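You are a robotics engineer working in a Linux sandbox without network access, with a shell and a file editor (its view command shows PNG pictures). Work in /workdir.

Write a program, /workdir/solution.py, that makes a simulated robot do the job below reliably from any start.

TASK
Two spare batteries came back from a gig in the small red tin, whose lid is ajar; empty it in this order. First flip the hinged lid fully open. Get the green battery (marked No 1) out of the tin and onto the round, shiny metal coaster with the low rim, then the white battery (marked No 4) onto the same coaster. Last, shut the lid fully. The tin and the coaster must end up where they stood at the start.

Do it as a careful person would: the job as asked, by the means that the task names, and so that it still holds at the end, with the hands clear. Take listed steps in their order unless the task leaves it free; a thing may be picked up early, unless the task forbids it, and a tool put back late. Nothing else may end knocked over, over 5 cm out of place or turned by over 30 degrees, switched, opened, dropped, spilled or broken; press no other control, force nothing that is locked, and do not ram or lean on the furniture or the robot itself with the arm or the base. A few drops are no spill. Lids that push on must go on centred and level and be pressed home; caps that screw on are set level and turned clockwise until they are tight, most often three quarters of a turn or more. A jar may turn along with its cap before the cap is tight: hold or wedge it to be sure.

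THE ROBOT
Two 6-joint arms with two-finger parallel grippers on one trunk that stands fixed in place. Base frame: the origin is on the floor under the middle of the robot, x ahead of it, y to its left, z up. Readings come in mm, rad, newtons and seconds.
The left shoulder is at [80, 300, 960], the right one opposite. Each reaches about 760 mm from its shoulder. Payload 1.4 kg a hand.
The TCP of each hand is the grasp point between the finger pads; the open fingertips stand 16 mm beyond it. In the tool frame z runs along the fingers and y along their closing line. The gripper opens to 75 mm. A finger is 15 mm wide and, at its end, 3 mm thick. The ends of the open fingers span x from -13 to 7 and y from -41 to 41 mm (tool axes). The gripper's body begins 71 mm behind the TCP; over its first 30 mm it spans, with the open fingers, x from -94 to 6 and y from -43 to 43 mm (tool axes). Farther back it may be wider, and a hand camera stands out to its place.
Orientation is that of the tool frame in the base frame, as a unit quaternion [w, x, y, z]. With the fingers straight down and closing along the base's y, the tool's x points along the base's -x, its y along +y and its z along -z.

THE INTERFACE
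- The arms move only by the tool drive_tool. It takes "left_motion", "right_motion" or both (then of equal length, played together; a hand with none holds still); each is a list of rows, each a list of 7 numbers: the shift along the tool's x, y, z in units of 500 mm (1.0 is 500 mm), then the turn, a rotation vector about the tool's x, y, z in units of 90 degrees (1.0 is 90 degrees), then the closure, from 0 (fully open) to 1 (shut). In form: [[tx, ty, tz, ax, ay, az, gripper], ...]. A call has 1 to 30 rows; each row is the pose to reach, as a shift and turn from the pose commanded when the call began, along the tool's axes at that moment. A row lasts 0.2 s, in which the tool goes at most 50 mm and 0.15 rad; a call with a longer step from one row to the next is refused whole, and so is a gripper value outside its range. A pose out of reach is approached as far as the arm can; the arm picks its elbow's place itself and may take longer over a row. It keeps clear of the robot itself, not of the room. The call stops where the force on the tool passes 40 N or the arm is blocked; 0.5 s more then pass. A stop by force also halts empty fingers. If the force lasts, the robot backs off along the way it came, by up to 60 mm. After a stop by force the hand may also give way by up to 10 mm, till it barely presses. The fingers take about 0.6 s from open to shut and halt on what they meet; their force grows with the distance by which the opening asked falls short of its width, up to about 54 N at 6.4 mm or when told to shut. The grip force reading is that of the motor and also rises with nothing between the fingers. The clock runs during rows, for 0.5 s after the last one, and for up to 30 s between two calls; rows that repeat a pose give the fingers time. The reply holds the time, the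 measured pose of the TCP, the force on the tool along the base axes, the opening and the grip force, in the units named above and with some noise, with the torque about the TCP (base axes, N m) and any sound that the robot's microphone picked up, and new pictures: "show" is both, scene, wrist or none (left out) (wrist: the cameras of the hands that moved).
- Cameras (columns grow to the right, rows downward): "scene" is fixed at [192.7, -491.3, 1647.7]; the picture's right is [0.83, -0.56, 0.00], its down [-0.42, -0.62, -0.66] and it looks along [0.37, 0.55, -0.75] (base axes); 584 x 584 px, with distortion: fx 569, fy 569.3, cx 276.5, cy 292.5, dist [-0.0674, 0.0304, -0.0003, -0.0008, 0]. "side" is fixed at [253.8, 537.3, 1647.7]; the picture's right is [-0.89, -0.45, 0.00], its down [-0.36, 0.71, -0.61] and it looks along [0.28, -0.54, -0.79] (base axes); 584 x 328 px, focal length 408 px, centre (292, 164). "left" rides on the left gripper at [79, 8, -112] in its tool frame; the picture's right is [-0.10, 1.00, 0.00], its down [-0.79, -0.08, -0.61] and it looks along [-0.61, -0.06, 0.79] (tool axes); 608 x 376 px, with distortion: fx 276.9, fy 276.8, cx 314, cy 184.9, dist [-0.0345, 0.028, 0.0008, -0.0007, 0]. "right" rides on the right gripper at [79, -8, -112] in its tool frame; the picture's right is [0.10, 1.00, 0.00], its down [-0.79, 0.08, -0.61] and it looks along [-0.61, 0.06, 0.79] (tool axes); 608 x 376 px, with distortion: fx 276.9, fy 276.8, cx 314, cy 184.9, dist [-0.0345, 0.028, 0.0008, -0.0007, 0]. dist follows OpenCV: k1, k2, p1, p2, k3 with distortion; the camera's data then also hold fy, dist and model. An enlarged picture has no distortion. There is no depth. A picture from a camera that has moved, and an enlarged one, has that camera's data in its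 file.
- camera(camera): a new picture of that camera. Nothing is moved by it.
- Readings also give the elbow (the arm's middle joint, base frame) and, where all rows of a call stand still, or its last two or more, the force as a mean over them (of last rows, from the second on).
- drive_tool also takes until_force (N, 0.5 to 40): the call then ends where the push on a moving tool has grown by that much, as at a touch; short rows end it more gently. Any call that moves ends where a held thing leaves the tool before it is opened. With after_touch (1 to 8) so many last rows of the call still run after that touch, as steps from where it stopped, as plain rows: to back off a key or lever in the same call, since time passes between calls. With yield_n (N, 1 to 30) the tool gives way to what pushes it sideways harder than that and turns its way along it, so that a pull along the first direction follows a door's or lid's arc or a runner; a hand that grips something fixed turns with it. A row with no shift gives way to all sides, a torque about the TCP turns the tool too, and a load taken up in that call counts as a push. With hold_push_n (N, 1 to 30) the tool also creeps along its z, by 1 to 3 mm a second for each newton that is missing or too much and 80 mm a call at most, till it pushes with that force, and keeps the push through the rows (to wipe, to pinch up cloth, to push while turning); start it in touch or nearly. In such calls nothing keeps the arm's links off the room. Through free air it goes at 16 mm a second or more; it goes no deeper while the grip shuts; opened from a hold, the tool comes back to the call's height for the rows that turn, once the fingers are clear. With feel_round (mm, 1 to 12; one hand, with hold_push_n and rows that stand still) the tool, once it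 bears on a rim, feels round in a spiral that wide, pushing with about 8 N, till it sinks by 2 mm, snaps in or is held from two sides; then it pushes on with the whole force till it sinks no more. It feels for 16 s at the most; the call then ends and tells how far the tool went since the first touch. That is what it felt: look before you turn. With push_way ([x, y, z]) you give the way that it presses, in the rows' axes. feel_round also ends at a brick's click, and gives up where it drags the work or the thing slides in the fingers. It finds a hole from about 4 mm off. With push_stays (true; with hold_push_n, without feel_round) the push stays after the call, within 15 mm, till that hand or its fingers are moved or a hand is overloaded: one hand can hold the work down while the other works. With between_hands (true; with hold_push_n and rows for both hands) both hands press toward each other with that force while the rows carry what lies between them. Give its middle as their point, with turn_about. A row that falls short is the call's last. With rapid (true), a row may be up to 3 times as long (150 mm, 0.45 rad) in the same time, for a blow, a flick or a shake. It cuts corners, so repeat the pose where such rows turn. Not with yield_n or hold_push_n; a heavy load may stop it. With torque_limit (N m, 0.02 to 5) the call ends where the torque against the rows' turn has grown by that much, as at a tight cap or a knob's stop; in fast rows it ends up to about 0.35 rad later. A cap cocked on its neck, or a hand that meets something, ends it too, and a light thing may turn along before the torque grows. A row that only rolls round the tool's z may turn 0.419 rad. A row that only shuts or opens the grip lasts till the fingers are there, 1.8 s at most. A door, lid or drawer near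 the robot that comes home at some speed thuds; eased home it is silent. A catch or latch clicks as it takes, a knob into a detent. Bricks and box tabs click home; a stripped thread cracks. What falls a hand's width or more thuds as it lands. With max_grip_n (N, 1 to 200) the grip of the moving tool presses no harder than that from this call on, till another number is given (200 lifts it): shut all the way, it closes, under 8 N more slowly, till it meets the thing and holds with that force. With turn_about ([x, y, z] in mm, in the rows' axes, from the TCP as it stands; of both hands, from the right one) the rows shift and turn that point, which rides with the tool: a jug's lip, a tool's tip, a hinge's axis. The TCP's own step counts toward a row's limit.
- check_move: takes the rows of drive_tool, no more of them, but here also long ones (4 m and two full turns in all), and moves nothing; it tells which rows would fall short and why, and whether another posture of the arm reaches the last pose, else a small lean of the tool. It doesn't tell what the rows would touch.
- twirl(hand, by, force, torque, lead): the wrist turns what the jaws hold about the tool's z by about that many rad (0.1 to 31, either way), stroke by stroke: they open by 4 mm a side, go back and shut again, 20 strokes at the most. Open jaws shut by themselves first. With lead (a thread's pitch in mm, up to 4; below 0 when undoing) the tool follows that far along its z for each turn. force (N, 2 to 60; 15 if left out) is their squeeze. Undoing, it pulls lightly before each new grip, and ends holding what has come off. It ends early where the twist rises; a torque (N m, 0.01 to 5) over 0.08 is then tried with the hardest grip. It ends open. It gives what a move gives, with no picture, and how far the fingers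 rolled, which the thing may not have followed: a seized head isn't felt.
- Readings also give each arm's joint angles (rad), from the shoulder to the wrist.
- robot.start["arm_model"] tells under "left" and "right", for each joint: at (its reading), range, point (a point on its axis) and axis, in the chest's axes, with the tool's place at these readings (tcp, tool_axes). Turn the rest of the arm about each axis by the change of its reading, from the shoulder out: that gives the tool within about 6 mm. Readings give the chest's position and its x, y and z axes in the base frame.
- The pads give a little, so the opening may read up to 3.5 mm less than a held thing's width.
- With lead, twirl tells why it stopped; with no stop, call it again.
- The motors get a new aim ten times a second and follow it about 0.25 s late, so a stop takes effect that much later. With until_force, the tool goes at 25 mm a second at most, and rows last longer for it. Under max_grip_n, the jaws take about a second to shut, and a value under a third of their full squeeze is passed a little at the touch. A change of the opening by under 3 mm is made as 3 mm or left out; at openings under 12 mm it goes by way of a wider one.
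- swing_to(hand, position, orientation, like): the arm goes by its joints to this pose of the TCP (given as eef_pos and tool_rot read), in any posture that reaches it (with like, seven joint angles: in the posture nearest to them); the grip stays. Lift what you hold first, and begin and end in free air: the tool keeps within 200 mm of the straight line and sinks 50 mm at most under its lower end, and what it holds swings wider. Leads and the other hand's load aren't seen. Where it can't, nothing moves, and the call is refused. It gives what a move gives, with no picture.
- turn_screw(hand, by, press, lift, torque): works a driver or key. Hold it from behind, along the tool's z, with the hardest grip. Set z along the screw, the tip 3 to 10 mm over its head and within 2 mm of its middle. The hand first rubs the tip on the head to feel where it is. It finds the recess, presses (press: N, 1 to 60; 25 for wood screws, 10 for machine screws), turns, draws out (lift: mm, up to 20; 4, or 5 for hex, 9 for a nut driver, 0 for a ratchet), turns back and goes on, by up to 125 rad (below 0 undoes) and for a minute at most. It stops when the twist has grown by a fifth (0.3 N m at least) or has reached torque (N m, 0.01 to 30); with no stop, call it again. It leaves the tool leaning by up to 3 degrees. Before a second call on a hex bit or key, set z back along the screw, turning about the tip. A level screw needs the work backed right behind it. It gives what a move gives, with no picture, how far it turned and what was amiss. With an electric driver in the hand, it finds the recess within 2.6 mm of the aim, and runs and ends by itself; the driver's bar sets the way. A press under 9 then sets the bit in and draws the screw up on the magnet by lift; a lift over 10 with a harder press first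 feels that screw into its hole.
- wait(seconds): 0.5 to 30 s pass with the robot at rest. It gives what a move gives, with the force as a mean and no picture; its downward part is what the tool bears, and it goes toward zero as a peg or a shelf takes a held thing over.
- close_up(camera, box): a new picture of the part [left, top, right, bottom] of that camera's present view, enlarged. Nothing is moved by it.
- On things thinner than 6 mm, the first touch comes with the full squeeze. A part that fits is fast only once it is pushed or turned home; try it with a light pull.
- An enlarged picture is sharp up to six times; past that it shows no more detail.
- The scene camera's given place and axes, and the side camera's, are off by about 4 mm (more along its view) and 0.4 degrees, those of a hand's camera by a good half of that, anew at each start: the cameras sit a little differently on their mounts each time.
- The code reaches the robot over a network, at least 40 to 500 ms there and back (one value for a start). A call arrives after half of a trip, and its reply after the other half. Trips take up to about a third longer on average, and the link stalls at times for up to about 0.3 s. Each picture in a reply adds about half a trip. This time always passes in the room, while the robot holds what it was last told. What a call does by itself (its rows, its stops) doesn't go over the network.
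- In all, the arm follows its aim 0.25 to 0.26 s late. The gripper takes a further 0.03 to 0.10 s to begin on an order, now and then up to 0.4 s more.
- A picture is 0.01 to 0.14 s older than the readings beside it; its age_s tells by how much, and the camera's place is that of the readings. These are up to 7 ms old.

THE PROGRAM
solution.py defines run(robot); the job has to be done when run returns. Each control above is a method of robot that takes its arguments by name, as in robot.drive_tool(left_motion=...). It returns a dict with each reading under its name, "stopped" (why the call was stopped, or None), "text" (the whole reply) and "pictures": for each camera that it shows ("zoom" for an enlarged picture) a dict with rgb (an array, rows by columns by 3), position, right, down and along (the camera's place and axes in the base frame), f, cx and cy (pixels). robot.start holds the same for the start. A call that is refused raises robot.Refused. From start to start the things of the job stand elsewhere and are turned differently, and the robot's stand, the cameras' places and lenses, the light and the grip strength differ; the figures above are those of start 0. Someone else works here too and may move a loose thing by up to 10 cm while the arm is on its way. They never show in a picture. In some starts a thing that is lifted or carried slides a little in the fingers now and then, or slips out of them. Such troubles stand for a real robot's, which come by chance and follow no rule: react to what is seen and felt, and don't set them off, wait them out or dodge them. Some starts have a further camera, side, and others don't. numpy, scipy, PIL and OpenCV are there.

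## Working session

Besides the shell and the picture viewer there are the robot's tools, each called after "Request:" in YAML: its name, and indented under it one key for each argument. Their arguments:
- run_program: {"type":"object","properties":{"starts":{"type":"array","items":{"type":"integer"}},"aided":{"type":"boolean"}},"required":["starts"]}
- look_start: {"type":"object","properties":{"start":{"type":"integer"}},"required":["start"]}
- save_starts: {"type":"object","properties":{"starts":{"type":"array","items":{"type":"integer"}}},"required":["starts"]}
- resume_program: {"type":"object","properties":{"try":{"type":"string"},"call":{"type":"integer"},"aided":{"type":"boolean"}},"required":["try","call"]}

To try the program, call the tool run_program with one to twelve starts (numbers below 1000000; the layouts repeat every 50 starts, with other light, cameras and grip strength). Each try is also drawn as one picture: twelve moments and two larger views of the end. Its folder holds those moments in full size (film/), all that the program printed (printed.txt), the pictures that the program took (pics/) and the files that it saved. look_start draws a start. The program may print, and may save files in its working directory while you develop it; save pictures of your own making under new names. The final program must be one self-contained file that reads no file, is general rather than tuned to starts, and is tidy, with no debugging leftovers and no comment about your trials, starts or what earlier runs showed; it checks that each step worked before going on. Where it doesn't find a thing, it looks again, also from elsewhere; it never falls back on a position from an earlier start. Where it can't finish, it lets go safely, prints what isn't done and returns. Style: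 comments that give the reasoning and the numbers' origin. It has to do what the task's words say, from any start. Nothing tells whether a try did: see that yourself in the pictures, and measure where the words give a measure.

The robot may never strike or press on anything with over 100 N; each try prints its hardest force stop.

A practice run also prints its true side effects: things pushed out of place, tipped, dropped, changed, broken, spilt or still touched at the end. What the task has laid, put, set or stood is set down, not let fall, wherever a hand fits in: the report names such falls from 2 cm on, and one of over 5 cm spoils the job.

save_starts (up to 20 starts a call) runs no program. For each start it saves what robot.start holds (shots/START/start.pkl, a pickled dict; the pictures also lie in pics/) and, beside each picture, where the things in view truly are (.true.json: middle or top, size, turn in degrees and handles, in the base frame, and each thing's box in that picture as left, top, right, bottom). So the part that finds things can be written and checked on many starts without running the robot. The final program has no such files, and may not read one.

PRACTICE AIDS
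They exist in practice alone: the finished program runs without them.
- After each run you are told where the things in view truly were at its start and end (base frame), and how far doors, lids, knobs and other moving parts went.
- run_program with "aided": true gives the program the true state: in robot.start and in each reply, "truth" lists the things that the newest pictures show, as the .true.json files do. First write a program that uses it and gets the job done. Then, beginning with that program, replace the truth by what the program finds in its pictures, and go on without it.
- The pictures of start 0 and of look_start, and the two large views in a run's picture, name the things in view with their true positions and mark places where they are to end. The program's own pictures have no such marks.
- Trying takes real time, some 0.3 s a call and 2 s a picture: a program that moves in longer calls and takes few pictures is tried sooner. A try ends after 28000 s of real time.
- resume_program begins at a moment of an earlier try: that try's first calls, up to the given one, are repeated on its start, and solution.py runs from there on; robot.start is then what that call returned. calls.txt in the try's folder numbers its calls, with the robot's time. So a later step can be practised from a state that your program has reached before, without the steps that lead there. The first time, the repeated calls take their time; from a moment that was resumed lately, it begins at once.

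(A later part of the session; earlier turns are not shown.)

```bash
cd /workdir/dev; cat p5.py
```

```text
# ------------------------------------------------------------------------------ the job

THINGS = {"tin": (TIN, tin_candidates), "coaster": (COASTER, coaster_candidates)}
ROUNDS = 20                                 # for each step; a relay and its check alone take three


class Job:
    def __init__(self, robot):
        self.robot = robot
        self.arms = {hand: Arm(robot, hand) for hand in SIDE}
        self.active = self.arms["left"]         # the arm that moved last
        self.fixed_cameras = [camera for camera in ("scene", "side") if camera in robot.start["pictures"]]
        self.estimate = Estimate.initial()
        self.batteries = {}                     # where each colour was last seen or laid
        self.lid_guesses = [LID_AJAR]
        self.eye, self.shunned = None, []       # where the last look was taken from, and those that didn't help
        self.load = None                        # the colour in hand, its grip, and the grip for the coaster
        self.regrip = False                     # the battery in hand wouldn't land, so it is to be taken anew
        self.shoves_left = dict.fromkeys(THINGS, 7)      # 10 cm take three

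    @property
    def x(self):
        return self.estimate.x

    def obstacles(self):
        return obstacles(self.x, self.batteries.values())

    def others(self, colour):
        return [battery for other, battery in self.batteries.items() if other != colour]

    def middle(self, thing):
        return np.r_[self.x[TIN], self.x[DESK] + 25] if thing == "tin" else coaster_centre(self.x) + COASTER_TOP * UP

    # ---- moving

    def take_over(self, arm):
        """Only one arm is over the desk at a time. On its first call it rises and checks its camera."""
        if arm is not self.active:
            self.park(self.active)
        self.active = arm
        if not arm.raised:
            views = [self.view(arm.hand, self.robot.start["pictures"][arm.hand])]
            arm.rise_to_home()
            arm.mount = calibrate_mount(arm.hand, views + [self.picture(arm.hand)])

    def travel(self, arm, q, room=15.0):
        via = plan_route(self.x, arm.hand, arm.q, q, max(arm.width, 0), self.obstacles(), arm.held, room)
        arm.follow(via[1:], CARRYING if arm.held else FAST)

    def park(self, arm):
        if arm.raised and norm(arm.miss(arm.home)) > 25:
            self.travel(arm, arm.home, 25.0)

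    def home_in(self, arm, place, relative, rise=0.0):
        """Take the hand to `rise` mm over a pose given in a place's frame, and correct it by sight.

        Returns the joint readings for the pose itself.
        """
        def goal():
            return joints_for(self.x, arm.hand, frame_of(self.x, place) @ relative)

        self.travel(arm, lifted(arm.hand, goal(), rise), 12.0 if arm.held else 15.0)
        for _ in range(3):
            # From this low the coaster's rim is a thin ellipse, half of it hidden: less of it has to fit.
            if place in THINGS and not self.confirm(place, arm.hand, 0.55 if place == "tin" else 0.45):
                raise Mishap(f"the {place} is not where it was")
            q = lifted(arm.hand, goal(), rise)
            off = norm(arm.miss(q)[:2])
            arm.settle(q, 8.0 if rise else 3.0)
            if off < 2.5:
                break
        return goal()

    # ---- looking

    def view(self, camera, picture):
        if camera in self.fixed_cameras:
            given = pose(np.stack([picture[axis] for axis in ("right", "down", "along")], 1), picture["position"])
            return View(camera, picture, lambda x: nudge(x[ERRORS[camera]], given[:3, 3]) @ given)
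        arm = self.arms[camera]
        q, mount = arm.q, arm.mount
        view = View(camera, picture, lambda x: true_pose(x, camera, q) @ mount)
        parts = [*finger_slices(arm.width).reshape(2, -1, 3), corners(*BODY)] + ([arm.held.hull()] if arm.held else [])
        return view.without(carry(inv(mount), part) for part in parts)

    def picture(self, camera):
        return self.view(camera, self.robot.camera(camera=camera)["pictures"][camera])

    def close_up(self, camera, point, radius):
        """An enlarged picture of what lies within the radius of a point."""
        whole = self.view(camera, self.robot.start["pictures"][camera])      # only for its geometry
        size = np.array(whole.free.shape[::-1])
        half = size * np.clip(radius * whole.scale(self.x, point) / size[1], 1 / 12, 1 / 2)
        centre = np.clip(whole.project(self.x, point[None])[0], half, size - half)
        box = [int(edge) for edge in (*(centre - half), *(centre + half))]
        return self.view(camera, self.robot.close_up(camera=camera, box=box)["pictures"]["zoom"])

    def fit(self, thing, view, prior, any_yaw=False):
        if view.camera in SIDE:
            prior = prior.loosened(ERRORS[view.camera], ARM_DRIFT)
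        if thing == "coaster":
            hulls = [carry(inv(view.place(self.x)), battery.hull()) for battery in self.batteries.values()]
            fitted, quality = fit_coaster(view.without(hulls), prior)
        else:
            # The tin is not quite its model, so each side of it tells slightly different angles.
            prior = prior.loosened([YAW, LID], deg([0.2, 0.5]))
            yaws = prior.x[YAW] + deg(np.arange(0, 360, 15) if any_yaw else [0])
            fitted, quality = fit_tin(view, prior, yaws, self.lid_guesses)
        return fitted, quality, prior.surprise(fitted)

    def adopt(self, fitted):
        """Take over a new estimate; the batteries go along with what they lie on."""
        for colour, battery in self.batteries.items():
            place = place_of(self.x, battery.centre)
            self.batteries[colour] = battery.moved(frame_of(fitted.x, place) @ inv(frame_of(self.x, place)))
        self.estimate = fitted

    def confirm(self, thing, camera, least=0.7):
        """Refine the estimate with a close-up and return it. None if the thing is not where it was."""
        view = self.close_up(camera, self.middle(thing), 75)
        fitted, quality, surprise = self.fit(thing, view, self.estimate)
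        if quality < least or surprise > 6:
            return None
        self.adopt(fitted)
        if thing == "tin":
            self.lid_guesses = [self.x[LID]]
        return view

    def overviews(self):
        """Sets of pictures to search in: first those to be had without moving, then the hands' from over the desk."""
        yield map(self.picture, self.fixed_cameras + [self.active.hand] * self.active.raised)
        for ahead, hand in itertools.product((540, 660), SIDE):
            self.go_look(self.arms[hand], np.array([ahead, 60 * SIDE[hand], self.x[DESK]]), 110)
            yield [self.picture(hand)]

    def search(self, thing):
        """Find a thing with no regard to where it was."""
        index, candidates = THINGS[thing]
        unknown = self.estimate.loosened(index, [100, 100])
        if thing == "tin":
            unknown = unknown.loosened([YAW, LID], [1, 1])
        for views in self.overviews():
            best = None, 0.72                   # other round things fit the coaster's rim by up to 0.7
            for view, place in ((view, place) for view in views for _, place in candidates(view, self.x)):
                close = self.close_up(view.camera, np.r_[place, self.x[DESK] + 15], 90)
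                fit = self.fit(thing, close, unknown.with_values(index, place), any_yaw=True)
                best = max(best, fit, key=lambda fit: fit[1])
                if best[1] > 0.9:
                    break
            if best[0]:
                return self.adopt(best[0])
        raise Mishap(f"the {thing} was not found")

    def go_look(self, arm, target, room):
        self.take_over(arm)
        cost, T = plan_look(self.x, arm.hand, arm.q, target, self.obstacles(), room, self.shunned)
        if np.isfinite(cost):
            if not arm.held:
                arm.closure = 0.0
            self.travel(arm, joints_for(self.x, arm.hand, T), room)
            self.eye = (T @ arm.mount)[:3, 3]

    def inspect(self, thing, arm):
        """Measure a thing with a hand's camera and return the picture. If it isn't there, search for it."""
        if not arm.calibrated and thing == "coaster":
            self.inspect("tin", arm)            # its outline tells far more than a circle does
        # Till the arm's error is known, the hand may be 25 mm from where it seems to be.
        self.go_look(arm, self.middle(thing), 20 if arm.calibrated else 45)
        view = self.confirm(thing, arm.hand)
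        if not view:
            # Either the thing has moved, or the arm's error is not what it seemed.
            self.estimate = self.estimate.loosened(ERRORS[arm.hand], ARM_SPREAD / 3)
            self.search(thing)
            raise Mishap(f"the {thing} was not seen where it was expected")
        arm.calibrated = True
        return view

    def spot(self, colour, view, places, around, radius):
        """Whether the picture shows the battery lying at one of these places. If so, it is noted there."""
        battery, score = find_battery(view, self.x, colour, around, radius, self.batteries.get(colour))
        if score < LEAST_SCORE[colour] or place_of(self.x, battery.centre) not in places:
            return False
        self.batteries[colour] = battery
        return True

    def last_place(self, colour):
        return place_of(self.x, self.batteries[colour].centre) if colour in self.batteries else "tin"

    def examine(self, thing, arm, wanted=None):
        """Measure the tin or the coaster and the batteries that lie there. Returns their colours."""
        view = self.inspect(thing, arm)
        colours = [colour for colour in PAINT if colour == wanted or self.last_place(colour) == thing]
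        return [colour for colour in colours if self.spot(colour, view, [thing], self.middle(thing), 35)]

    def spot_on_mat(self, colour, arm, around):
        self.go_look(arm, around, 30)
        for thing in THINGS:                    # whichever is in sight tells where the camera is
            self.confirm(thing, arm.hand)
        return self.spot(colour, self.close_up(arm.hand, around, 80), ["mat"], around, 55)

    def locate(self, colour, arm):
        """Measure a battery: where it should be, else wherever it has got to."""
        expected = self.last_place(colour)
        if expected == "mat" and self.spot_on_mat(colour, arm, self.batteries[colour].centre):
            return
        for thing in sorted(THINGS, key=lambda thing: thing != expected):
            if colour in self.examine(thing, arm, colour):
                return
        between = np.r_[(self.x[TIN] + self.x[COASTER]) / 2, self.x[DESK]]
        for view in itertools.chain.from_iterable(self.overviews()):
            if view.camera in self.fixed_cameras:
                view = self.close_up(view.camera, between, 220)
            # On the coaster it needn't be measured closely, and its glare may well have hidden it from the hand.
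            if self.spot(colour, view, ["mat", "coaster"], between, 220):
                if self.last_place(colour) == "coaster" or self.spot_on_mat(colour, arm, self.batteries[colour].centre):
                    return
        raise Mishap(f"the {colour} battery was not found")

    def survey(self):
        for thing in THINGS:
            self.search(thing)
            for camera in self.fixed_cameras:
                self.confirm(thing, camera)
        self.estimate = self.estimate.with_first_places()
        return True

    # ---- keeping the tin and the coaster in their places

    def astray(self, thing):
        """Whether it is further from its first place than handling explains. Batteries on it make a push a risk."""
        loaded = any(self.last_place(colour) == thing for colour in self.batteries)
        return norm(way_back(self.x, thing)) > (20 if loaded else 10)

    def put_back(self, thing):
        """True once the thing stands in its first place, or can't be got there; otherwise it gets a push toward it."""
        if not self.astray(thing) or not self.shoves_left[thing]:
            return True
        cost, hand = min((plan_shove(self.x, hand, thing, self.batteries.values())[0], hand) for hand in SIDE)
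        if not np.isfinite(cost):
            return True
        if self.load:
            self.lay(aside=True)
            return False
        arm = self.arms[hand]
        self.shoves_left[thing] -= 1
        self.examine(thing, arm)
        cost, path = plan_shove(self.x, hand, thing, self.batteries.values())
        if not np.isfinite(cost):
            raise Mishap(f"there is no way to push the {thing}")
        path = inv(frame_of(self.x, thing)) @ path
        arm.set_opening(0.0, max_grip_n=LIGHT_GRIP)
        arm.sink_to(self.home_in(arm, thing, path[0], HOVER))
        behind, touching, end = frame_of(self.x, thing) @ path
        index, push = THINGS[thing][0], (end - touching)[:3, 3]
        self.adopt(self.estimate.with_values(index, self.x[index] + push[:2]))
        self.jog(thing, 8.0)
        via = joints_for(self.x, hand, np.array([touching, end]))
        arm.follow(via, GENTLE)
        # Dragging on the mat holds the soft arm back by up to 8 mm; any more is a snag, not to be forced.
        lag = np.clip(arm.miss(via[1]) @ unit(push), 0, 8)
        arm.follow([joints_for(self.x, hand, shifted(end, lag * unit(push)))], GENTLE)
        clear = joints_for(self.x, hand, shifted(behind, push))
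        arm.follow([clear, lifted(hand, clear, HOVER)], SLOW)
        self.examine(thing, arm)
        return False

    # ---- the lid

    def swing_lid(self, goal):
        """True once the lid is seen to be at the goal angle; otherwise it gets a push toward it."""
        def there():
            # A picture tells the angle to about 0.6 degrees; only the shut lid can be pressed against its stop.
            return self.x[LID] > goal - deg(1.5) if goal else self.x[LID] < deg(1)

        arm = self.active
        if not there():
            arm = self.arms[min(SIDE, key=lambda hand: plan_stroke(self.x, hand, self.batteries.values(), goal)[0])]
        self.inspect("tin", arm)
        if there():
            return True
        cost, path = plan_stroke(self.x, arm.hand, self.batteries.values(), goal)
        if not np.isfinite(cost):
            raise Mishap("there is no way to push the lid")
        path, opening = inv(tin_frame(self.x)) @ path, goal > self.x[LID]
        arm.set_opening(0.0, max_grip_n=LIGHT_GRIP)
        self.home_in(arm, "tin", path[0])
        path, outward = tin_frame(self.x) @ path, (tin_frame(self.x) @ lid_frame(goal))[:3, 2]
        via = joints_for(self.x, arm.hand, path)
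        # Unseen, the fingertip is good to about 4 mm: opening stops 5 mm short, shutting aims 6 mm further (3 N).
        end = joints_for(self.x, arm.hand, shifted(path[-5], (-5 if opening else -6) * outward))
        self.lid_guesses = np.linspace(self.x[LID], goal, 5)
        self.estimate = self.estimate.loosened([*TIN, YAW, LID], [3, 3, deg(3), 1])
        arm.follow(via[1:4], SLOW)
        arm.settle(via[3], 3.0)
        arm.follow(via[4:-5], SLOW)
        arm.follow([end], GENTLE)
        self.estimate = self.estimate.with_values(LID, goal)
        if opening:
            self.ease_lid(arm, goal, outward)
        arm.follow(via[-4:] + arm.q - via[-5], SLOW)
        return False

    def ease_lid(self, arm, goal, outward):
        """The last degrees go by sight: against the stop, a push too light to feel (under 1 N) would tip the tin."""
        for _ in range(6):
            if not self.confirm("tin", arm.hand, 0.55) or self.x[LID] > goal - deg(0.7):
                return
            # The tip is 44 mm or more from the hinge, so this push can't be too long.
            T = shifted(true_pose(self.x, arm.hand, arm.q), 38 * (goal - self.x[LID]) * outward)
            self.estimate = self.estimate.loosened([*TIN, LID], [0.5, 0.5, deg(5)])
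            arm.follow([joints_for(self.x, arm.hand, T)], SLOW)

    # ---- the batteries

    def move_battery(self, colour):
        """True once the battery is seen lying on the coaster; otherwise it is brought one leg nearer."""
        if not self.put_back("coaster"):
            return False
        if self.load:
            self.examine("coaster", self.active)        # laying it down went wrong
        else:
            self.locate(colour, self.active)
            battery = self.batteries[colour]
            if on_coaster(self.x, battery.centre, -10.0):       # nearer to the edge it may tip or roll off
                return True
            if in_tin(self.x, battery.centre) and self.x[LID] < LID_OPEN - deg(10):
                self.swing_lid(LID_OPEN)
                return False
            grip, taker = plan_carry(self.x, battery, self.others(colour))
            if not grip:
                if on_coaster(self.x, battery.centre):
                    return True
                raise Mishap(f"the {colour} battery or the coaster is out of reach")
            # The hand that does it has to see both ends of the way itself.
            self.examine("coaster", self.arms[grip.hand])
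            self.locate(colour, self.arms[grip.hand])
            self.pick(colour, grip, taker)
        self.lay(aside=self.regrip)
        return False

    def pick(self, colour, grip, taker):
        arm, battery = self.arms[grip.hand], self.batteries[colour]
        cost, T, width = plan_pick(self.x, grip, battery, self.others(colour))
        if not np.isfinite(cost):
            raise Mishap(f"there is no way to take the {colour} battery")
        place = place_of(self.x, battery.centre)
        self.take_over(arm)
        arm.set_opening(width)
        q = self.home_in(arm, place, inv(frame_of(self.x, place)) @ T, HOVER)
        arm.sink_to(q)
        arm.set_opening(0.0, max_grip_n=FIRM_GRIP)
        self.jog(place)
        if not arm.holds_battery():
            closed_to = arm.width
            arm.set_opening(width)
            raise Mishap(f"the fingers closed to {closed_to:.0f} mm instead of on the {colour} battery")
        cap_ahead = np.sign(grip.battery.moved(T).axis @ battery.axis)
        arm.held, self.load = Battery(grip.battery.centre, cap_ahead * grip.battery.axis), (colour, grip, taker)
        del self.batteries[colour]
        self.regrip = False
        arm.follow([lifted(arm.hand, q, HOVER)], SLOW)

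    def lay(self, aside=False):
        """Lay the battery in hand on the coaster or, if told to or its grip doesn't suit that, on the mat."""
        colour, grip, taker = self.load
        arm, others = self.arms[grip.hand], self.others(colour)
        choices = [coaster_spots(self.x, grip, others), relay_spots(self.x, taker, others)]
        for spots in choices if grip is taker and not aside else choices[::-1]:
            _, T = plan_release(self.x, grip, *spots, others)
            if T is not None:
                break
        else:
            raise Mishap(f"there is no way to lay the {colour} battery down")
        place = place_of(self.x, arm.held.moved(T).centre)
        self.take_over(arm)
        q = self.home_in(arm, place, inv(frame_of(self.x, place)) @ T, HOVER)
        if not arm.holds_battery():
            raise Mishap(f"the {colour} battery slipped out of the fingers")
        # Held this loosely, a battery that has tilted in the fingers comes level as it lands.
        arm.set_opening(0.0, max_grip_n=LOOSE_GRIP)
        self.jog(place)
        try:
            arm.sink_to(q)
        except Mishap:
            self.regrip = True
            raise
        arm.let_go()
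        T = true_pose(self.x, arm.hand, q)
        self.batteries[colour] = arm.held.moved(T)
        arm.held = self.load = None
        if place == "coaster" and overhang(self.x, grip.battery.moved(T).frame()) > SLIGHT_OVERHANG:
            q = self.push_in(colour, grip, q)
        arm.follow([lifted(arm.hand, q, HOVER)], SLOW)

    def push_in(self, colour, grip, q):
        """Slide the battery just let go in over the coaster's edge, by its end.

        It doesn't roll that way, and the shut fingers need hardly reach further than they did in
        holding it. Takes and returns the joint readings that the arm is to be at.
        """
        arm = self.arms[grip.hand]
        T = true_pose(self.x, arm.hand, q)
        laid = grip.battery.moved(T).frame()
        way, push = laid[:3, 0], min(overhang(self.x, laid) + 5, grip.overlap + 4)
        end = np.r_[(laid[:3, 3] - CELL_HALF * way)[:2], self.middle("coaster")[2] + CELL_RADIUS]
        # No higher than the end's middle, or the fingers may ride up on it and tip the battery.
        touching = shifted(T, np.minimum(end - carry(T, NOSE)[0], [np.inf, np.inf, 0]))
        behind, pushed, clear = joints_for(self.x, arm.hand, shifted(touching, np.outer([-6, push, push - 8], way)))
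        arm.set_opening(BACKING_WIDTH)
        arm.follow([joints_for(self.x, arm.hand, shifted(T, -(grip.overlap + 7) * way))], GENTLE)
        arm.set_opening(0.0, max_grip_n=LIGHT_GRIP)
        arm.settle(behind, 3.0)
        self.batteries[colour] = self.batteries[colour].moved(pose(np.eye(3), push * way))
        arm.follow([pushed], GENTLE)
        arm.follow([clear], GENTLE)
        return clear

    def jog(self, place, by=2.0):
        """The tin and the coaster are light: fingers at work on them shift them by some mm and degrees."""
        if place == "tin":
            self.estimate = self.estimate.loosened([*TIN, YAW], [by, by, deg(by)])
        elif place == "coaster":
            self.estimate = self.estimate.loosened(COASTER, [by, by])

    # ---- when things go wrong

    def back_off(self):
        for arm in self.arms.values():
            if arm.held and not arm.holds_battery():
                arm.held = self.load = None
        arm = self.active
        if arm.raised and true_pose(self.x, arm.hand, arm.q)[2, 3] < self.x[DESK] + 60:
            arm.follow([lifted(arm.hand, arm.q, 25.0)], SLOW)

    def repeat(self, step):
        """Run a step, which looks before it acts, till it sees that it is done."""
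        for _ in range(ROUNDS):
            try:
                if step():
                    return
            except (Mishap, self.robot.Refused) as mishap:
                print("Trying again:", mishap)
                if self.eye is not None:
                    self.shunned.append(self.eye)
                with contextlib.suppress(Mishap, self.robot.Refused):
                    self.back_off()
        raise Failed("it went wrong too often")

    def leave(self):
        """True once nothing is in a hand and the hands are clear of the desk."""
        if self.load:
            self.lay(aside=True)
        self.park(self.active)
        return True


def run(robot):
    job = Job(robot)

    def both_on_coaster():
        return job.move_battery("green") and job.move_battery("white")

    steps = [("find the tin and the coaster", job.survey),
             ("open the lid", lambda: job.swing_lid(LID_OPEN)),
             ("lay the green battery on the coaster", lambda: job.move_battery("green")),
             ("lay the white battery on the coaster", both_on_coaster),
             ("shut the lid", lambda: job.swing_lid(0.0) and job.put_back("tin")),
             ("see that both batteries still lie on the coaster", both_on_coaster)]
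    try:
        while steps:
            job.repeat(steps[0][1])
            print("Done:", steps.pop(0)[0])
        for thing in filter(job.astray, THINGS):
            print(f"Not done: putting the {thing} back; it stands {norm(way_back(job.x, thing)):.0f} mm from its place")
    except Failed as reason:
        print(f"Stopped, as {reason}. Not done:", "; ".join(name for name, _ in steps))
    try:
        job.repeat(job.leave)
    except Failed as reason:
        print(f"Not done: taking the hands clear, as {reason}.")
```

```bash
cd /workdir/dev; cat p4.py; cat dbg.py; cat res.sh
```

```text
# ------------------------------------------------------------------------------ one arm

# How far friction keeps each moving joint behind its command, as fitted to the readings.
PLAY = deg([0.17, 0.75, 0.4, 0.2, 0.4, 0.25])
# mm a row: in free air, with a battery, near things, and where a jolt would set a battery rolling.
FAST, CARRYING, SLOW, GENTLE = 30.0, 15.0, 5.0, 2.0
# N; a battery weighs 0.25 N and its can is steel. Told to hold with 1 N, the jaws keep about 6 N by their own friction.
LOOSE_GRIP, LIGHT_GRIP, FIRM_GRIP = 1, 10, 30


class Arm:
    """Moves one arm through joint readings, keeping track of the pose it was told to take."""

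    def __init__(self, robot, hand):
        self.robot, self.hand = robot, hand
        self.mount = camera_mount(hand)
        self.closure, self.held = 0.0, None
        self.raised = self.calibrated = False
        self.read(robot.start)
        self.command = self.reading
        # Parked over the place where it starts, which is known to be free, and 130 mm above the desk.
        place = self.reading[:3, 3]
        self.home = joints(hand, pose(attitude(bearing(hand, place), deg(25)), [place[0] + 30, place[1], 1060]))

    def read(self, reply):
        R = Rotation.from_quat(np.roll(reply[self.hand + "_tool_rot"], -1)).as_matrix()
        self.reading = pose(R, np.array(reply[self.hand + "_eef_pos"]))
        self.q, self.width = joints(self.hand, self.reading), reply[self.hand + "_width"]

    def play(self, commands, **options):
        """Run one row for each commanded pose. Returns why the arm stopped early, if it did."""
        for first in range(0, len(commands), 25):       # 25 rows stay under half a turn
            part = np.array(commands[first:first + 25])
            steps = inv(self.command) @ part
            rows = np.column_stack([steps[:, :3, 3] / 500, to_rotvec(steps[:, :3, :3]) / (np.pi / 2),
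                                    np.full(len(part), self.closure)])
            reply = self.robot.drive_tool(**{self.hand + "_motion": rows.tolist()}, **options)
            self.read(reply)
            self.command = self.reading if reply["stopped"] else part[-1]      # a stop resets it
            if reply["stopped"]:
                return reply["stopped"]
        return None

    def anchor(self):
        """Rows only ever shift the last command; an absolute move makes it known exactly."""
        quaternion = np.roll(Rotation.from_matrix(self.command[:3, :3]).as_quat(), 1)
        self.read(self.robot.swing_to(hand=self.hand, position=self.command[:3, 3].tolist(),
                                      orientation=quaternion.tolist()))

    def follow(self, via, step):
        """Go through the via points, leading each joint by as much as friction holds it back."""
        told = joints(self.hand, self.command)
        lead = np.clip(told - self.q, -deg(1.5), deg(1.5))
        path, last = [told], self.q
        for q in fill_in(self.hand, [self.q, *via], step):
            # A joint at rest keeps the lead that was measured; one that moves takes up its play.
            lead = lead + np.minimum(np.abs(q - last) / PLAY, 1) * (np.sign(q - last) * PLAY - lead)
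            # Asked for more than the joints can do, the arm would lose track of its command.
            path.append(np.clip(q + lead, JOINT_LOW - 0.04, JOINT_HIGH + 0.04))
            last = q
        path = [told, *fill_in(self.hand, path, 1.4 * step)]
        # Ease into the end, so that the arm has come to rest when it is read.
        ending = [path[-1] + rest * (path[-2] - path[-1]) for rest in (0.4, 0.1, 0, 0)]
        stopped = self.play(forward(self.hand, np.array(path[1:-1] + ending)))
        if stopped:
            raise Mishap(f"the {self.hand} arm {stopped}")

    def miss(self, q):
        """What is still lacking from the tool's place to that of the readings q."""
        return forward(self.hand, q)[:3, 3] - self.reading[:3, 3]

    def settle(self, q, height_tolerance):
        """Correct to 1.2 mm sideways. The shoulder sticks and slips, so height can't be had as exactly."""
        for _ in range(3):
            if norm(self.miss(q) / [1.2, 1.2, height_tolerance]) > 1:
                self.follow([q], SLOW)

    def sink_to(self, q):
        """Come down on a pose. Aiming 4 mm deeper makes sure of the touch and presses with about 2 N."""
        self.follow([lifted(self.hand, q, -4.0)], SLOW)
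        if self.miss(q)[2] < -8:        # on top of a battery or a wall it would stay 12 mm or more too high
            raise Mishap(f"the {self.hand} hand came down on something")

    def holds_battery(self):
        """The pads give by up to 3.5 mm."""
        return self.closure == 1 and 2 * CELL_RADIUS - 4 < self.width < 2 * CELL_RADIUS + 1.5

    def set_opening(self, width, **options):
        self.closure = 1 - width / FULL_WIDTH
        self.play([self.command] * 2, **options)

    def let_go(self):
        """Free a loosely held battery without a jolt. Out of a hard squeeze the jaws would kick the hand up."""
        self.play([self.reading])               # once it no longer presses, friction keeps the arm where it is
        self.set_opening(RELEASE_WIDTH)
        if self.width < RELEASE_WIDTH - 2:
            self.set_opening(RELEASE_WIDTH + 2, max_grip_n=LIGHT_GRIP)
        self.robot.wait(seconds=1.0)            # for the battery to come to rest between the fingers

    def rise_to_home(self):
        """The hands may start below the desk's edge, so straight up comes first."""
        start = self.command
        heights = np.arange(0, 1000 - start[2, 3], 20.0)
        self.play([shifted(start, height * UP) for height in heights])
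        self.raised = True
        self.follow([self.home], FAST)
        self.anchor()

# ---------------- development only
import pickle,time,traceback,builtins
_log=open('log.txt','w')
def print(*a):
    builtins.print(*a,file=_log,flush=True)
    if str(a[0]).startswith(('Trying','Stopped','Not done','DROP')):builtins.print(*a)
np.set_printoptions(suppress=True,linewidth=200,precision=1)
_n=[0];_G={}
def _draw(view,x,name,extra=(),outl=True):
    im=np.clip(view.rgb,0,255).astype(np.uint8)[...,::-1].copy();im[view.free==0]//=2
    for o in(tin_outline,coaster_outline)*outl:
        px,_=o(view,x)
        for u,v in px(x):cv2.circle(im,(int(u*8),int(v*8)),6,(0,255,0),-1,cv2.LINE_AA,3)
    for u,v in extra:cv2.circle(im,(int(u*8),int(v*8)),12,(255,0,255),-1,cv2.LINE_AA,3)
    _n[0]+=1;cv2.imwrite(f'd{_n[0]:02d}_{name}.jpg',im)
def _save(job,view,tag,**kw):
    raw=dict(view.raw);raw['rgb']=cv2.imencode('.png',np.ascontiguousarray(raw['rgb']))[1]
    d=dict(camera=view.camera,raw=raw,free=cv2.imencode('.png',view.free)[1],x=job.estimate.x,P=job.estimate.P,lids=job.lid_guesses,tag=tag,
           batteries={k:(b.centre,b.axis) for k,b in job.batteries.items()},truth=_G.get('truth'),**kw)
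    if view.camera in SIDE:a=job.arms[view.camera];d.update(q=a.q,mount=a.mount,width=a.width,held=a.held and (a.held.centre,a.held.axis))
    pickle.dump(d,open(f'v{_n[0]:02d}.pkl','wb'))
_vi=View.__init__
def _vinit(self,camera,picture,place):_vi(self,camera,picture,place);self.raw=picture
View.__init__=_vinit
_fit=Job.fit
def _f(self,thing,view,prior,any_yaw=False):
    _G['job']=self
    t=time.time();r=_fit(self,thing,view,prior,any_yaw);x=r[0].x
    _draw(view,x,thing+'_'+view.camera);_save(self,view,thing,prior=(prior.x,prior.P),any_yaw=any_yaw,fitted=(x,r[0].P))
    print(f'  [{_n[0]}] fit {thing} {view.camera} q {r[1]:.2f} s {r[2]:.1f} tin {x[TIN]} yaw {np.degrees(x[YAW])%360-360:.1f} lid {np.degrees(x[LID]):.1f} co {x[COASTER]} desk {x[DESK]:.1f} {time.time()-t:.1f}s')
    return r
Job.fit=_f
_fb=find_battery
def find_battery(view,x,colour,around,radius,last=None):
    t=time.time();b,s=_fb(view,x,colour,around,radius,last)
    if b:
        _draw(view,x,'b_'+colour,view.project(x,b.centre+np.array([-25,17.5,25])[:,None]*b.axis),False);_save(_G['job'],view,'battery',colour=colour,around=around,radius=radius,found=(b.centre,b.axis,s))
        tr=[np.array(k['centre']) for k in (_G.get('truth') or []) if 'battery' in k['name'] and 'centre' in k]
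        tr=min(tr,key=lambda c:norm(c-b.centre)) if tr else None
        print(f'  [{_n[0]}] {colour} {s:.2f} {place_of(x,b.centre)} {b.centre} yaw {np.degrees(np.arctan2(b.axis[1],b.axis[0])):.0f} true {tr} {time.time()-t:.1f}s')
    return b,s
_fo=Arm.follow
def _follow(self,via,step):
    try:_fo(self,via,step)
    finally:print(f'    {self.hand} to {forward(self.hand,via[-1])[:3,3]} miss {self.miss(via[-1])} w {self.width} t {self.t} F {self.F}')
Arm.follow=_follow
_so=Arm.set_opening
def _seto(self,width,**o):
    _so(self,width,**o);print(f'    open {width} -> {self.width} t {self.t}')
    if _G.get('film') and self.raised and true_pose(_G['job'].x,self.hand,self.q)[2,3]<975:
        j=_G['job'];p=true_pose(j.x,self.hand,self.q)[:3,3]
        for c in [self.hand]+j.fixed_cameras[:1]:
            v=j.close_up(c,p,60);_draw(v,j.x,'grip_'+c,(),False);_save(j,v,'grip')
            print(f'  [{_n[0]}] TRUE',[k['centre'] for k in (_G.get('truth') or []) if 'battery' in k['name'] or 'coaster' in k['name']])
Arm.set_opening=_seto
_rd=Arm.read
def _read(self,reply):
    _rd(self,reply);self.t=reply['t'];self.F=reply[self.hand+'_force']
    odd=[l for l in reply['text'].split('\n') if l.strip() and not l.startswith(('t:','left_','right_','chest')) and 'joints allow' not in l]
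    if odd and reply is not self.robot.start:print('TEXT',' | '.join(odd)[:300])
Arm.read=_read
def _gname(g):
    k=GRIPS.index(g)%30;return '%s %d/%d'%(g.hand,(15,25,35,43,50)[k//6],(-15,-8,0,9,15,21)[k%6])
_pc=plan_carry
def plan_carry(x,b,o):
    t=time.time();r=_pc(x,b,o);print(f'PLAN {_gname(r[0])} -> {_gname(r[1])} {time.time()-t:.1f}s' if r[0] else 'NO PLAN');return r
_pk=Job.pick
def _pick(self,colour,g,tk):
    c,T,w=plan_pick(self.x,g,self.batteries[colour],self.others(colour));print(f'PICK {colour} cost {c:.1f} w {w} at {T[:3,3]}');return _pk(self,colour,g,tk)
Job.pick=_pick
_ly=Job.lay
def _lay(self,aside=False):
    colour,g,tk=self.load;o=self.others(colour)
    c,T=plan_release(self.x,g,*(coaster_spots(self.x,g,o) if g is tk and not aside else relay_spots(self.x,tk,o)),o)
    if T is not None:
        B=T@inv(g.pose);print(f'LAY {colour} cost {c:.1f} at {B[:3,3]} yaw {np.degrees(np.arctan2(B[1,0],B[0,0])):.0f} twist {np.degrees(np.arcsin(B[2,1])):.0f} slope {np.degrees(np.arcsin(-B[2,0])):.0f}')
    return _ly(self,aside)
Job.lay=_lay
class _Proxy:
    def __init__(s,r):s._r=r;s.start=r.start;s.Refused=r.Refused
    def __getattr__(s,k):
        f=getattr(s._r,k)
        def g(**kw):
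            r=f(**kw)
            if r.get('truth'):_G['truth']=r['truth']['things'] if isinstance(r['truth'],dict) else r['truth']
            return r
        return g
_run=run
def run(robot):
    _run(_Proxy(robot))
_ps=plan_shove
def plan_shove(x,hand,thing,b):
    c,p=_ps(x,hand,thing,b)
    tr=[k['centre'] for k in (_G.get('truth') or []) if 'battery' in k['name'] or 'coaster' in k['name']]
    print(f'SHOVE {thing} {hand} cost {c:.1f} back {way_back(x,thing)[:2]} yaw {np.degrees(x[YAW]):.0f} push {(p[2]-p[1])[:2,3]}',tr if np.isfinite(c) else '');return c,p
#!/bin/bash
# summary of runs
for d in /workdir/runs/$1*; do echo "== $(basename $d)"; cut -c1-150 $d/log.txt | grep "^LAY\|^SHOVE\|^DROP\|^PICK\|Trying\|Stopped\|Not done\|TEXT\|NO PLAN\|Trace\|Error" | sed 's/  */ /g' | grep -v "heard: thud"; done
```

```bash
cd /workdir/dev; cat p3.py
```

```text
# ----------------------------------------------------------------------------- planning
# Planners return true poses. Costs are in rough units: 1 is a slight drawback, 10 a risk.

def joints_for(x, hand, T):
    """The joint readings at which the tool really is at T."""
    error = x[ERRORS[hand]]
    return joints(hand, inv(nudge(error[6:], arm_base(hand))) @ T) - error[:6]


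def lifted(hand, q, height):
    """The tool raised by the shoulder alone: always in reach, and near the desk it is straight up."""
    out = norm((forward(hand, q)[..., :3, 3] - arm_base(hand))[..., :2]) - SHOULDER_OUT
    return q - np.asarray(height / out)[..., None] * np.eye(6)[1]


def bearing(hand, point):
    x, y = point[:2] - arm_base(hand)[:2]
    return np.arctan2(y, x)


def box_skin(box, step):
    """Points on a box's faces; a box thinner than a third of the step gets one layer."""
    axes = [np.linspace(a, b, int(np.ceil((b - a) / step)) + 1) if b - a > step / 3 else [(a + b) / 2]
            for a, b in box.T]
    points = np.stack(grid(*axes), 1)
    return points[np.any([np.isin(points[:, i], (axis[0], axis[-1])) for i, axis in enumerate(axes)], 0)]


TIN_WALLS = np.array([p for p in box_skin(TIN_BOX, 5.0) if (np.abs(p[:2]) == TIN_BOX[1, :2]).any()])
LID_SKIN = np.vstack([box_skin(box, 5.0) for box in LID_BOXES])


def lid_balls(x, angle):
    return with_radius(carry(tin_frame(x) @ lid_frame(angle), LID_SKIN), 0.6)


def obstacles(x, batteries=(), with_lid=True):
    """The tin and the batteries as balls. The coaster counts as a raised part of the floor."""
    balls = [with_radius(carry(tin_frame(x), TIN_WALLS), 0.5)]
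    return np.vstack(balls + [lid_balls(x, x[LID])] * with_lid + [battery.balls() for battery in batteries])


def headroom(x, T, balls, margin=0.0):
    """How high the lowest of some balls that ride on the tool is above what lies under it."""
    points = carry(T, balls[:, :3])
    return (points[..., 2] - balls[:, 3] - floor_under(x, points, margin)).min(-1)


def gap(hand, width, T, balls, held=None):
    """Least distance from the hand, and the battery that it holds, to the balls."""
    points = ((balls[:, :3] - T[..., None, :3, 3]) @ T[..., :3, :3]).astype(np.float32)
    distance = hand_distance(hand, width, points)
    if held:
        distance = np.minimum(distance, held.distance(points))
    return (distance - balls[:, 3]).min(-1)


def clearance(x, hand, width, T, balls, held=None):
    outline = np.vstack([finger_outline(width), bulk_outline(hand)] + ([held.balls()] if held else []))
    return np.minimum(gap(hand, width, T, balls, held), headroom(x, T, outline))


def squeeze(room, scale):
    """The cost of having only this much room: 10 at none, and not allowed below that."""
    return np.where(room >= 0, 10 * np.exp(-np.maximum(room, 0) / scale), np.inf)


def strain(x, hand, T):
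    """The cost of nearing a joint's limit, which leaves no room to correct the pose."""
    q = joints_for(x, hand, T)
    return 0.5 * squeeze(np.minimum(q - JOINT_LOW, JOINT_HIGH - q).min(-1), 0.12)


def cheapest(cost, slow_cost, most=600):
    """The least total and its index. The slow part is only worked out where it can matter."""
    order = np.argsort(cost)[:most]
    best = np.inf, 0
    for k in range(0, len(order), 40):
        index = order[k:k + 40]
        if cost[index[0]] >= best[0]:
            break
        total = cost[index] + slow_cost(index)
        best = min(best, (total.min(), index[total.argmin()]))
    return best


def fill_in(hand, via, step):
    """Joint angles along straight lines through the via points, one for each row of a move."""
    path = []
    for a, b in zip(via, via[1:]):
        T = forward(hand, np.linspace(a, b, 9))
        parts = inv(T[:-1]) @ T[1:]
        # 0.11 rad a row leaves room for corrections under the limit of 0.15.
        count = int(8 * max(norm(parts[:, :3, 3]).max() / step, norm(to_rotvec(parts[:, :3, :3])).max() / 0.11)) + 1
        path += list(np.linspace(a, b, count + 1)[1:])


def plan_route(x, hand, start, end, width, balls, held, room):
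    """Via points for the lowest way that keeps `room` mm clear, or as much as its ends have."""
    best = -np.inf, None
    for rise, fall in sorted(itertools.product((0, 15, 35, 70, 120), repeat=2), key=sum):
        via = [start, lifted(hand, start, rise), lifted(hand, end, fall), end]
        T = true_pose(x, hand, np.vstack([start, fill_in(hand, via, 10.0)]))
        free = clearance(x, hand, width, T, balls, held)
        need = np.minimum(*(free[k] - 1 + 0.25 * norm(T[:, :3, 3] - T[k, :3, 3]) for k in (0, -1)))
        best = max(best, ((free - np.minimum(need, room)).min(), via), key=lambda way: way[0])
        if best[0] >= 0:
            break
    return best[1]


def plan_look(x, hand, q, target, balls, room, shunned):
    """A pose from which the hand's camera sees the target well, past the fingers and the lid.

    The camera keeps away from the shunned places, from where looking has led nowhere before.
    """
    heading, lean, roll, distance = grid(deg(np.arange(-40, 41, 20)), deg(np.arange(0, 81, 10)),
                                         deg(np.arange(-100, 101, 25)), [190, 230, 280, 350, 420])
    R = attitude(bearing(hand, target) + heading, lean, roll)
    mount = camera_mount(hand)
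    # 18 degrees above the picture's middle: the fingers fill its lower half.
    sight = R @ (mount[:3, :3] @ [0, -np.sin(deg(18)), np.cos(deg(18))])
    eye = target - distance[:, None] * sight
    T = pose(R, eye - R @ mount[:3, 3])
    hidden = hits_box(tin_frame(x) @ lid_frame(x[LID]), LID_BOXES[0] * 1.2, target, -sight) & (x[LID] > deg(60))
    cost = (strain(x, hand, T) + 8 * (1 + sight[:, 2]) + distance / 80 + 10 * hidden
            + 0.4 * np.abs(joints_for(x, hand, T) - q).sum(1)
            + sum(4 * np.exp(-(norm(eye - place) / 50)**2) for place in shunned)
            + 0.1 * np.maximum(T[:, 0, 3] - target[0], 0))       # things stand at the back of the desk
    total, k = cheapest(cost + squeeze(headroom(x, T, finger_outline(FULL_WIDTH)) - room, 5),
                        lambda i: squeeze(clearance(x, hand, FULL_WIDTH, T[i], balls) - room, 5))
    return total, T[k]


def finger_skin():
    """Points on the last 40 mm of the shut fingers."""
    z, across, side = grid(np.arange(16, -25, -2.5), np.linspace(0, 1, 6), [-1, 1])
    flare, thick = np.interp(z, FINGER_Z, FINGER_FLARE), np.interp(z, FINGER_Z, FINGER_THICK)
    return np.stack([FINGER_EDGE + across * (flare - FINGER_EDGE), side * thick, z], 1)


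def plan_stroke(x, hand, batteries, goal):
    """Poses that turn the lid to the goal angle with the shut fingers: four to come, the stroke, four to go.

    The hand keeps its attitude while its tip follows one spot of the lid round the hinge.
    It comes and goes along its own axis: being tapered, the fingers touch nothing that way.
    """
    way = np.sign(goal - x[LID])                   # opening pushes from inside, shutting from outside
    angles = np.linspace(x[LID], goal, 2 + int(abs(goal - x[LID]) / deg(13)))
    lids = tin_frame(x) @ lid_frame(angles)
    # The spots lie at least 12 mm inside the lid's edges, so that the tip can't slip off.
    heading, lean, roll, along, lever = grid(deg(np.arange(-45, 46, 15)), deg(np.arange(10, 81, 10)),
                                             deg(np.arange(-100, 101, 25)), [-34, -17, 0, 17, 34], [44, 52])
    R = attitude(bearing(hand, x[TIN]) + heading, lean, roll)
    T = pose(R, carry(lids, np.stack([along, -lever, 0 * lever], 1)) - R @ FINGERTIP)
    keep = np.isfinite(strain(x, hand, T[[0, -1]]).max(0)) & (headroom(x, T[[0, -1]], bulk_outline(hand)).min(0) > 0)
    T, along, lever = T[:, keep], along[keep], lever[keep]

    # Back each pose off along the lid's normal till the fingers just touch the lid.
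    depth = np.zeros(T.shape[:2])
    for k, lid in enumerate(lids):
        skin = carry(inv(lid) @ T[k], finger_skin())
        for low, high in LID_BOXES:
            over = ((skin[..., :2] > low[:2] - 1.2) & (skin[..., :2] < high[:2] + 1.2)).all(-1)
            face = low[2] if way > 0 else high[2]
            depth[k] = np.maximum(depth[k], (over * way * (skin[..., 2] - face)).max(-1))
    push = way * lids[:, None, :3, 2]
    T = shifted(T, -depth[..., None] * push)
    stand_off = 4.0
    near = shifted(T, -stand_off * push)
    back = [pose(np.eye(3), [0, 0, -k]) for k in (15, 30, 50)]
    coming, going = ([near[k]] + [near[k] @ shift for shift in back] for k in (0, -1))
    path = np.array([*coming[::-1], *T, *going])
    fixed = obstacles(x, batteries, with_lid=False)

    def slow_cost(i):
        # Standing off should open a like gap; where it doesn't, the touch is a glancing one.
        loose = np.min([gap(hand, 0, near[k, i], lid_balls(x, angles[k])) for k in (0, len(angles) // 2, -1)], 0)
        outside = np.minimum(*(gap(hand, 0, path[k, i], lid_balls(x, angles[k])) for k in (0, -1)))
        free = gap(hand, 0, path[[1, 2, 3, 4, 5, -6, -5], :][:, i], fixed).min(0)
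        return squeeze(loose - 1, 2) + squeeze(free - 1, 3) + squeeze(outside - 6, 5)

    cost = (strain(x, hand, path).max(0) + squeeze(headroom(x, path, bulk_outline(hand)).min(0), 6)
            + 0.15 * depth.max(0) + 0.15 * depth[-1] + np.abs(along) / 40 + 60 / lever)
    total, k = cheapest(cost, slow_cost)
    return total, path[:, k] if np.isfinite(total) else None


def plan_shove(x, hand, thing, batteries):
    """The cost and poses for sliding the coaster or the shut tin toward its first place with the shut fingers.

    The poses are: behind the thing, touching it, and at the end of the push. Pushed at one point
    the thing veers off in time, so a push is 40 mm at the most. It may go aslant, round the other thing.
    """
    rim = with_radius(coaster_centre(x) + np.vstack([circle(COASTER_RADIUS, z, 72) for z in (4, COASTER_TOP)]), 0.0)
    own, other = (obstacles(x), rim) if thing == "tin" else (rim, obstacles(x))
    riding = np.vstack([own] + [cell.balls() for cell in batteries if place_of(x, cell.centre) == thing])
    other = np.vstack([other] + [cell.balls() for cell in batteries if place_of(x, cell.centre) != thing])
    centre, back = frame_of(x, thing)[:3, 3], way_back(x, thing)
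    heading, lean, roll = grid(deg(np.arange(-60, 61, 15)), deg(np.arange(0, 65, 8)), deg(np.arange(-100, 101, 20)))
    R = attitude(bearing(hand, centre) + heading, lean, roll)
    tips = (R @ FINGERTIP) * [1, 1, 0] + (R[:, 2] @ finger_skin().T).min(1)[:, None] * UP      # they slide on the mat

    def plan(slant):
        line = turn(2, np.arctan2(back[1], back[0]) + slant)
        way, length = line[:, 0], norm(back) * np.cos(slant) / np.ceil(norm(back) / 40)
        along, across, _ = ((own[:, :3] - centre) @ line).T
        spot, flanks = own[(np.abs(across) < 4) & (along < 0)], own[np.abs(across) > 14]
        T = pose(R, centre - 85 * way - tips)
        for _ in range(10):                     # close in till the fingers touch the spot
            T = shifted(T, gap(hand, 0, T, spot)[:, None] * way)
        path = np.array([shifted(T, by * way) for by in (-8, 0, length)])

        def slow_cost(i):
            coming = gap(hand, 0, descent(x, hand, path[0, i]), riding).min(0)
            free = gap(hand, 0, path[:, i], other).min(0)
            touch = np.minimum(gap(hand, 0, T[i], flanks), gap(hand, 0, T[i], riding) + 3)
            return squeeze(coming - 2, 2) + squeeze(free - 2, 4) + 0.3 * squeeze(touch, 1)

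        passing = np.vstack([own[:, :2] + part * length * way[:2] for part in (0.5, 1)])
        room = cdist(passing, other[:, :2]).min() - other[:, 3].max()
        cost = (strain(x, hand, path).max(0) + squeeze(headroom(x, T, bulk_outline(hand)), 4)
                + 8 * slant**2 + squeeze(room - 3, 3))
        total, k = cheapest(cost, slow_cost)
        return total, path[:, k]

    return min(map(plan, deg([0, -25, 25, -50, 50])), key=lambda planned: planned[0])


PAD = np.array([0.0, 0.0, 10.0])        # the middle of the fingers' contact with a lying battery
RELEASE_WIDTH = 17.8                    # narrow, but the jaws may leave out a change of under 3 mm
BACKING_WIDTH = 27.0                    # the hand strays by up to 5 mm as it backs off along a battery
SLIGHT_OVERHANG = 2.0                   # an end that sticks out no more than this is left so
HOVER = 30.0                            # clears the tin's wall by 12 mm
PLAIN_BATTERY = Battery(np.zeros(3), np.eye(3)[0])      # a battery in its own frame


class Grip:
    """A way to hold a lying battery: the fingers lean out along it, with their tips on the floor.

    The battery's middle sticks out by `offset` beyond the fingers, which adds to the reach.
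    """

    def __init__(self, hand, lean, offset):
        R = attitude(0.0, lean)
        self.hand = hand
        # The tool's pose in the battery's frame, and the battery in the tool's.
        self.pose = pose(R, [-offset - R[0] @ PAD, 0, -CELL_RADIUS - R[2] @ [FINGER_EDGE, 0, FINGERTIP[2]]])
        self.battery = PLAIN_BATTERY.moved(inv(self.pose))
        # How far the fingers reach forward past the battery's near end.
        self.overlap = CELL_HALF + carry(self.pose, NOSE)[0, 0]
        # Moderate leans leave the camera most room and view; central grips hold best.
        self.cost = abs(lean - deg(30)) / deg(25) + (offset / 15)**2


GRIPS = [Grip(*entry) for entry in itertools.product(SIDE, deg([15, 25, 35, 43, 50]), (-15, -8, 0, 9, 15, 21))]


def descent(x, hand, T):
    """The poses that the tool passes on its way down to T."""
    return true_pose(x, hand, np.array([lifted(hand, joints_for(x, hand, T), rise) for rise in (0, 8, 18, HOVER)]))


def plan_pick(x, grip, battery, others):
    """The cost, tool pose and opening for taking a battery with a given grip."""
    # A hand that is a little askew or aside still works: closing brings the battery into line.
    end, skew, aside, width = grid([-1, 1], deg([0, -7, 7, -14, 14, -22, 22]),
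                                   [0, -1.5, 1.5, -3, 3], [20.0, 24.0, 32.0])
    hand, axis = grip.hand, end[:, None] * battery.axis
    pad = carry(grip.pose, PAD[None])[0, 0]
    R = turn(2, np.arctan2(axis[:, 1], axis[:, 0]) + skew)
    T = pose(R, battery.centre + pad * (axis - R[:, :, 0]) + aside[:, None] * R[:, :, 1]) @ grip.pose
    fixed = obstacles(x)

    def slow_cost(i):
        cost = squeeze(gap(hand, width[i, None], descent(x, hand, T[i]), fixed).min(0), 3)
        # What counts is that the tips get past the batteries' widest part. They roll aside, so 2 mm of overlap can do.
        for cell in (battery, *others):
            cost += 2 * squeeze(gap(hand, width[i, None], shifted(T[i], 5 * UP), cell.balls()) + 2, 1.5)
        return cost

    cost = (grip.cost + strain(x, hand, T) + squeeze(headroom(x, T, bulk_outline(hand)), 4)
            + 12 * np.abs(skew) + np.abs(aside) / 4)
    total, k = cheapest(cost, slow_cost)
    return total, T[k], width[k]


def overhang(x, frames):
    """How far the near end of a battery with this frame sticks out over the coaster's edge."""
    return norm(frames[..., :2, 3] - CELL_HALF * frames[..., :2, 0] - x[COASTER]) - COASTER_RADIUS


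def plan_release(x, grip, spots, spot_cost, others):
    """The cost and tool pose for laying a held battery on one of the spots (battery frames).

    Upright, the hand's camera meets the desk before the arm is at full stretch. Twisting the
    hand about the battery adds up to 70 mm of reach, but then the lower fingertip props the
    battery up, and let go it rolls till the upper fingertip stops it. Beyond about 25 degrees
    that one is too high, unless the fingers stay outside the coaster's edge and can go lower.
    """
    twists = deg([0, 12, 20, 26, 31, 35, 40, 45, 50])
    k, twist, slope = grid(np.arange(len(spots)), np.r_[twists, -twists[1:]], deg([0, -3, -6]))
    hand, T = grip.hand, spots[k] @ pose(turn(1, slope) @ turn(0, twist), np.zeros(3)) @ grip.pose
    keep = np.isfinite(strain(x, hand, T))
    T, k, twist, slope = T[keep], k[keep], twist[keep], slope[keep]
    # The ends of the fingers; the coaster's edge may be 2.5 mm nearer to them than it seems.
    ends = finger_slices(RELEASE_WIDTH)[:, -1]
    tips = np.linspace(ends[:, :2], ends[:, 2:], 6, axis=1).reshape(2, -1, 3)
    resting = -headroom(x, T, grip.battery.balls())
    propped = np.maximum(-headroom(x, T, with_radius(tips.reshape(-1, 3), 0.0), 2.5) - resting, 0)
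    roll_way = (propped * np.tan(twist))[:, None] * spots[k, :3, 1]
    T = shifted(T, (resting + propped)[:, None] * UP - roll_way)
    upper_tip = np.maximum(*(carry(T, tip)[..., 2].min(1) for tip in tips)) - floor_under(x, spots[k, :3, 3])
    upper_tip += np.minimum(propped, 2.5)       # a finger that opens against the floor kicks the hand up
    widest = np.where(overhang(x, spots[k]) > SLIGHT_OVERHANG, BACKING_WIDTH, RELEASE_WIDTH)
    fixed = obstacles(x)

    def slow_cost(i):
        cost = squeeze(gap(hand, RELEASE_WIDTH, descent(x, hand, T[i]), fixed, grip.battery).min(0), 3)
        for other in others:
            cost += squeeze(gap(hand, widest[i, None], T[i], other.balls()), 2)
        return cost

    cost = (spot_cost[k] + strain(x, hand, T) + 0.5 * squeeze(headroom(x, T, bulk_outline(hand)), 4)
            + 6 * twist**2 + 0.7 * propped + squeeze(2 * CELL_RADIUS - 2 - upper_tip, 1.5) + 18 * np.abs(slope))
    total, best = cheapest(cost, slow_cost)
    return total, T[best] if np.isfinite(total) else None


def coaster_spots(x, grip, others):
    """Places on the coaster and their costs. The first battery takes the far side, to leave room."""
    others = [other for other in others if on_coaster(x, other.centre)]
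    askew, along, across = grid(deg(np.arange(-48, 49, 8)), [0, -6, -12, -17, -26, -29, -32],
                                [0, -6, 6, -11, 11, -15, 15, -19, 19] if others else [-8, 8, -12, 12])
    R = turn(2, bearing(grip.hand, x[COASTER]) + askew)
    middle = coaster_centre(x) + (COASTER_TOP + CELL_RADIUS) * UP
    spots = pose(R, middle + along[:, None] * R[:, :, 0] + across[:, None] * R[:, :, 1])
    # An end that sticks out over the edge takes a push, for which the fingers have to get behind it.
    cost = np.minimum(0.25 * squeeze(1 - overhang(x, spots), 4), grip.overlap**2 / 60)
    cost += squeeze(COASTER_RADIUS - 6 - np.hypot(along, across), 2.5)      # or the battery would tip
    if others:
        lane = np.outer(np.linspace(4 - CELL_HALF, CELL_HALF + 10, 15), [1, 0, 0])      # with room for that push
        apart = others[0].distance(carry(spots, lane)).min(1) - CELL_RADIUS
        cost += (across / 18)**2 + squeeze(apart - 3, 3)
    else:
        cost += (12 - np.abs(across)) / 3 + np.where(across * askew > 0, np.inf, 0)
    return spots[np.isfinite(cost)], cost[np.isfinite(cost)]


def relay_spots(x, taker, others):
    """Places on the bare mat near the tin and the coaster where a grip can take over, and their costs."""
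    ahead, aside, yaw = grid(np.arange(-120, 41, 20), np.arange(-225, 226, 25), deg(np.arange(-45, 46, 15)))
    places = (x[TIN] + x[COASTER]) / 2 + np.stack([ahead, aside], 1)
    lying = [other.centre[:2] for other in others if place_of(x, other.centre) == "mat"]
    things = np.array([x[TIN], x[COASTER], x[FIRST_COASTER], *lying])
    apart = norm(places - things[:, None])
    # 90 mm leaves 10 mm past the tin's corner. The mat is only known to be there, and free, close to the
    # things on it: the desk may end right in front of them.
    keep = (apart.min(0) > 90) & (apart[:3].min(0) < 140) & (places[:, 0] > (things[:3, 0] - [45, 15, 15]).min())
    spots = pose(turn(2, yaw), np.column_stack([places, np.full(len(yaw), x[DESK] + CELL_RADIUS)]))[keep]
    takeover = spots @ taker.pose
    cost = 2 * strain(x, taker.hand, takeover) + squeeze(gap(taker.hand, 32, takeover, obstacles(x)) - 5, 12)
    cost += apart[:2, keep].sum(0) / 150
    best = np.argsort(cost)[:80]
    return spots[best], cost[best]


def plan_carry(x, battery, others):
    """The grip to take a battery with, and the one to lay it on the coaster with.

    They differ where no one grip suits both ends; the battery then changes grips on the mat.
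    Both are None where it can't be done.
    """
    picks = np.array([plan_pick(x, grip, battery, others)[0] for grip in GRIPS])
    releases = np.array([plan_release(x, grip, *coaster_spots(x, grip, others), others)[0] for grip in GRIPS])
    direct, taker = (picks + releases).argmin(), (releases + [grip.cost for grip in GRIPS]).argmin()
    # A battery that already lies on the mat is only laid there again if nothing else will do.
    detour = 1000 if place_of(x, battery.centre) == "mat" else 6
    if picks[direct] + releases[direct] < picks.min() + releases[taker] + detour:
        return GRIPS[direct], GRIPS[direct]
    if not np.isfinite(picks.min() + releases[taker]):
        return None, None
    spots = relay_spots(x, GRIPS[taker], others)
    giver = min(np.argsort(picks)[:8], key=lambda k: picks[k] + plan_release(x, GRIPS[k], *spots, others)[0])
    return GRIPS[giver], GRIPS[taker]
```

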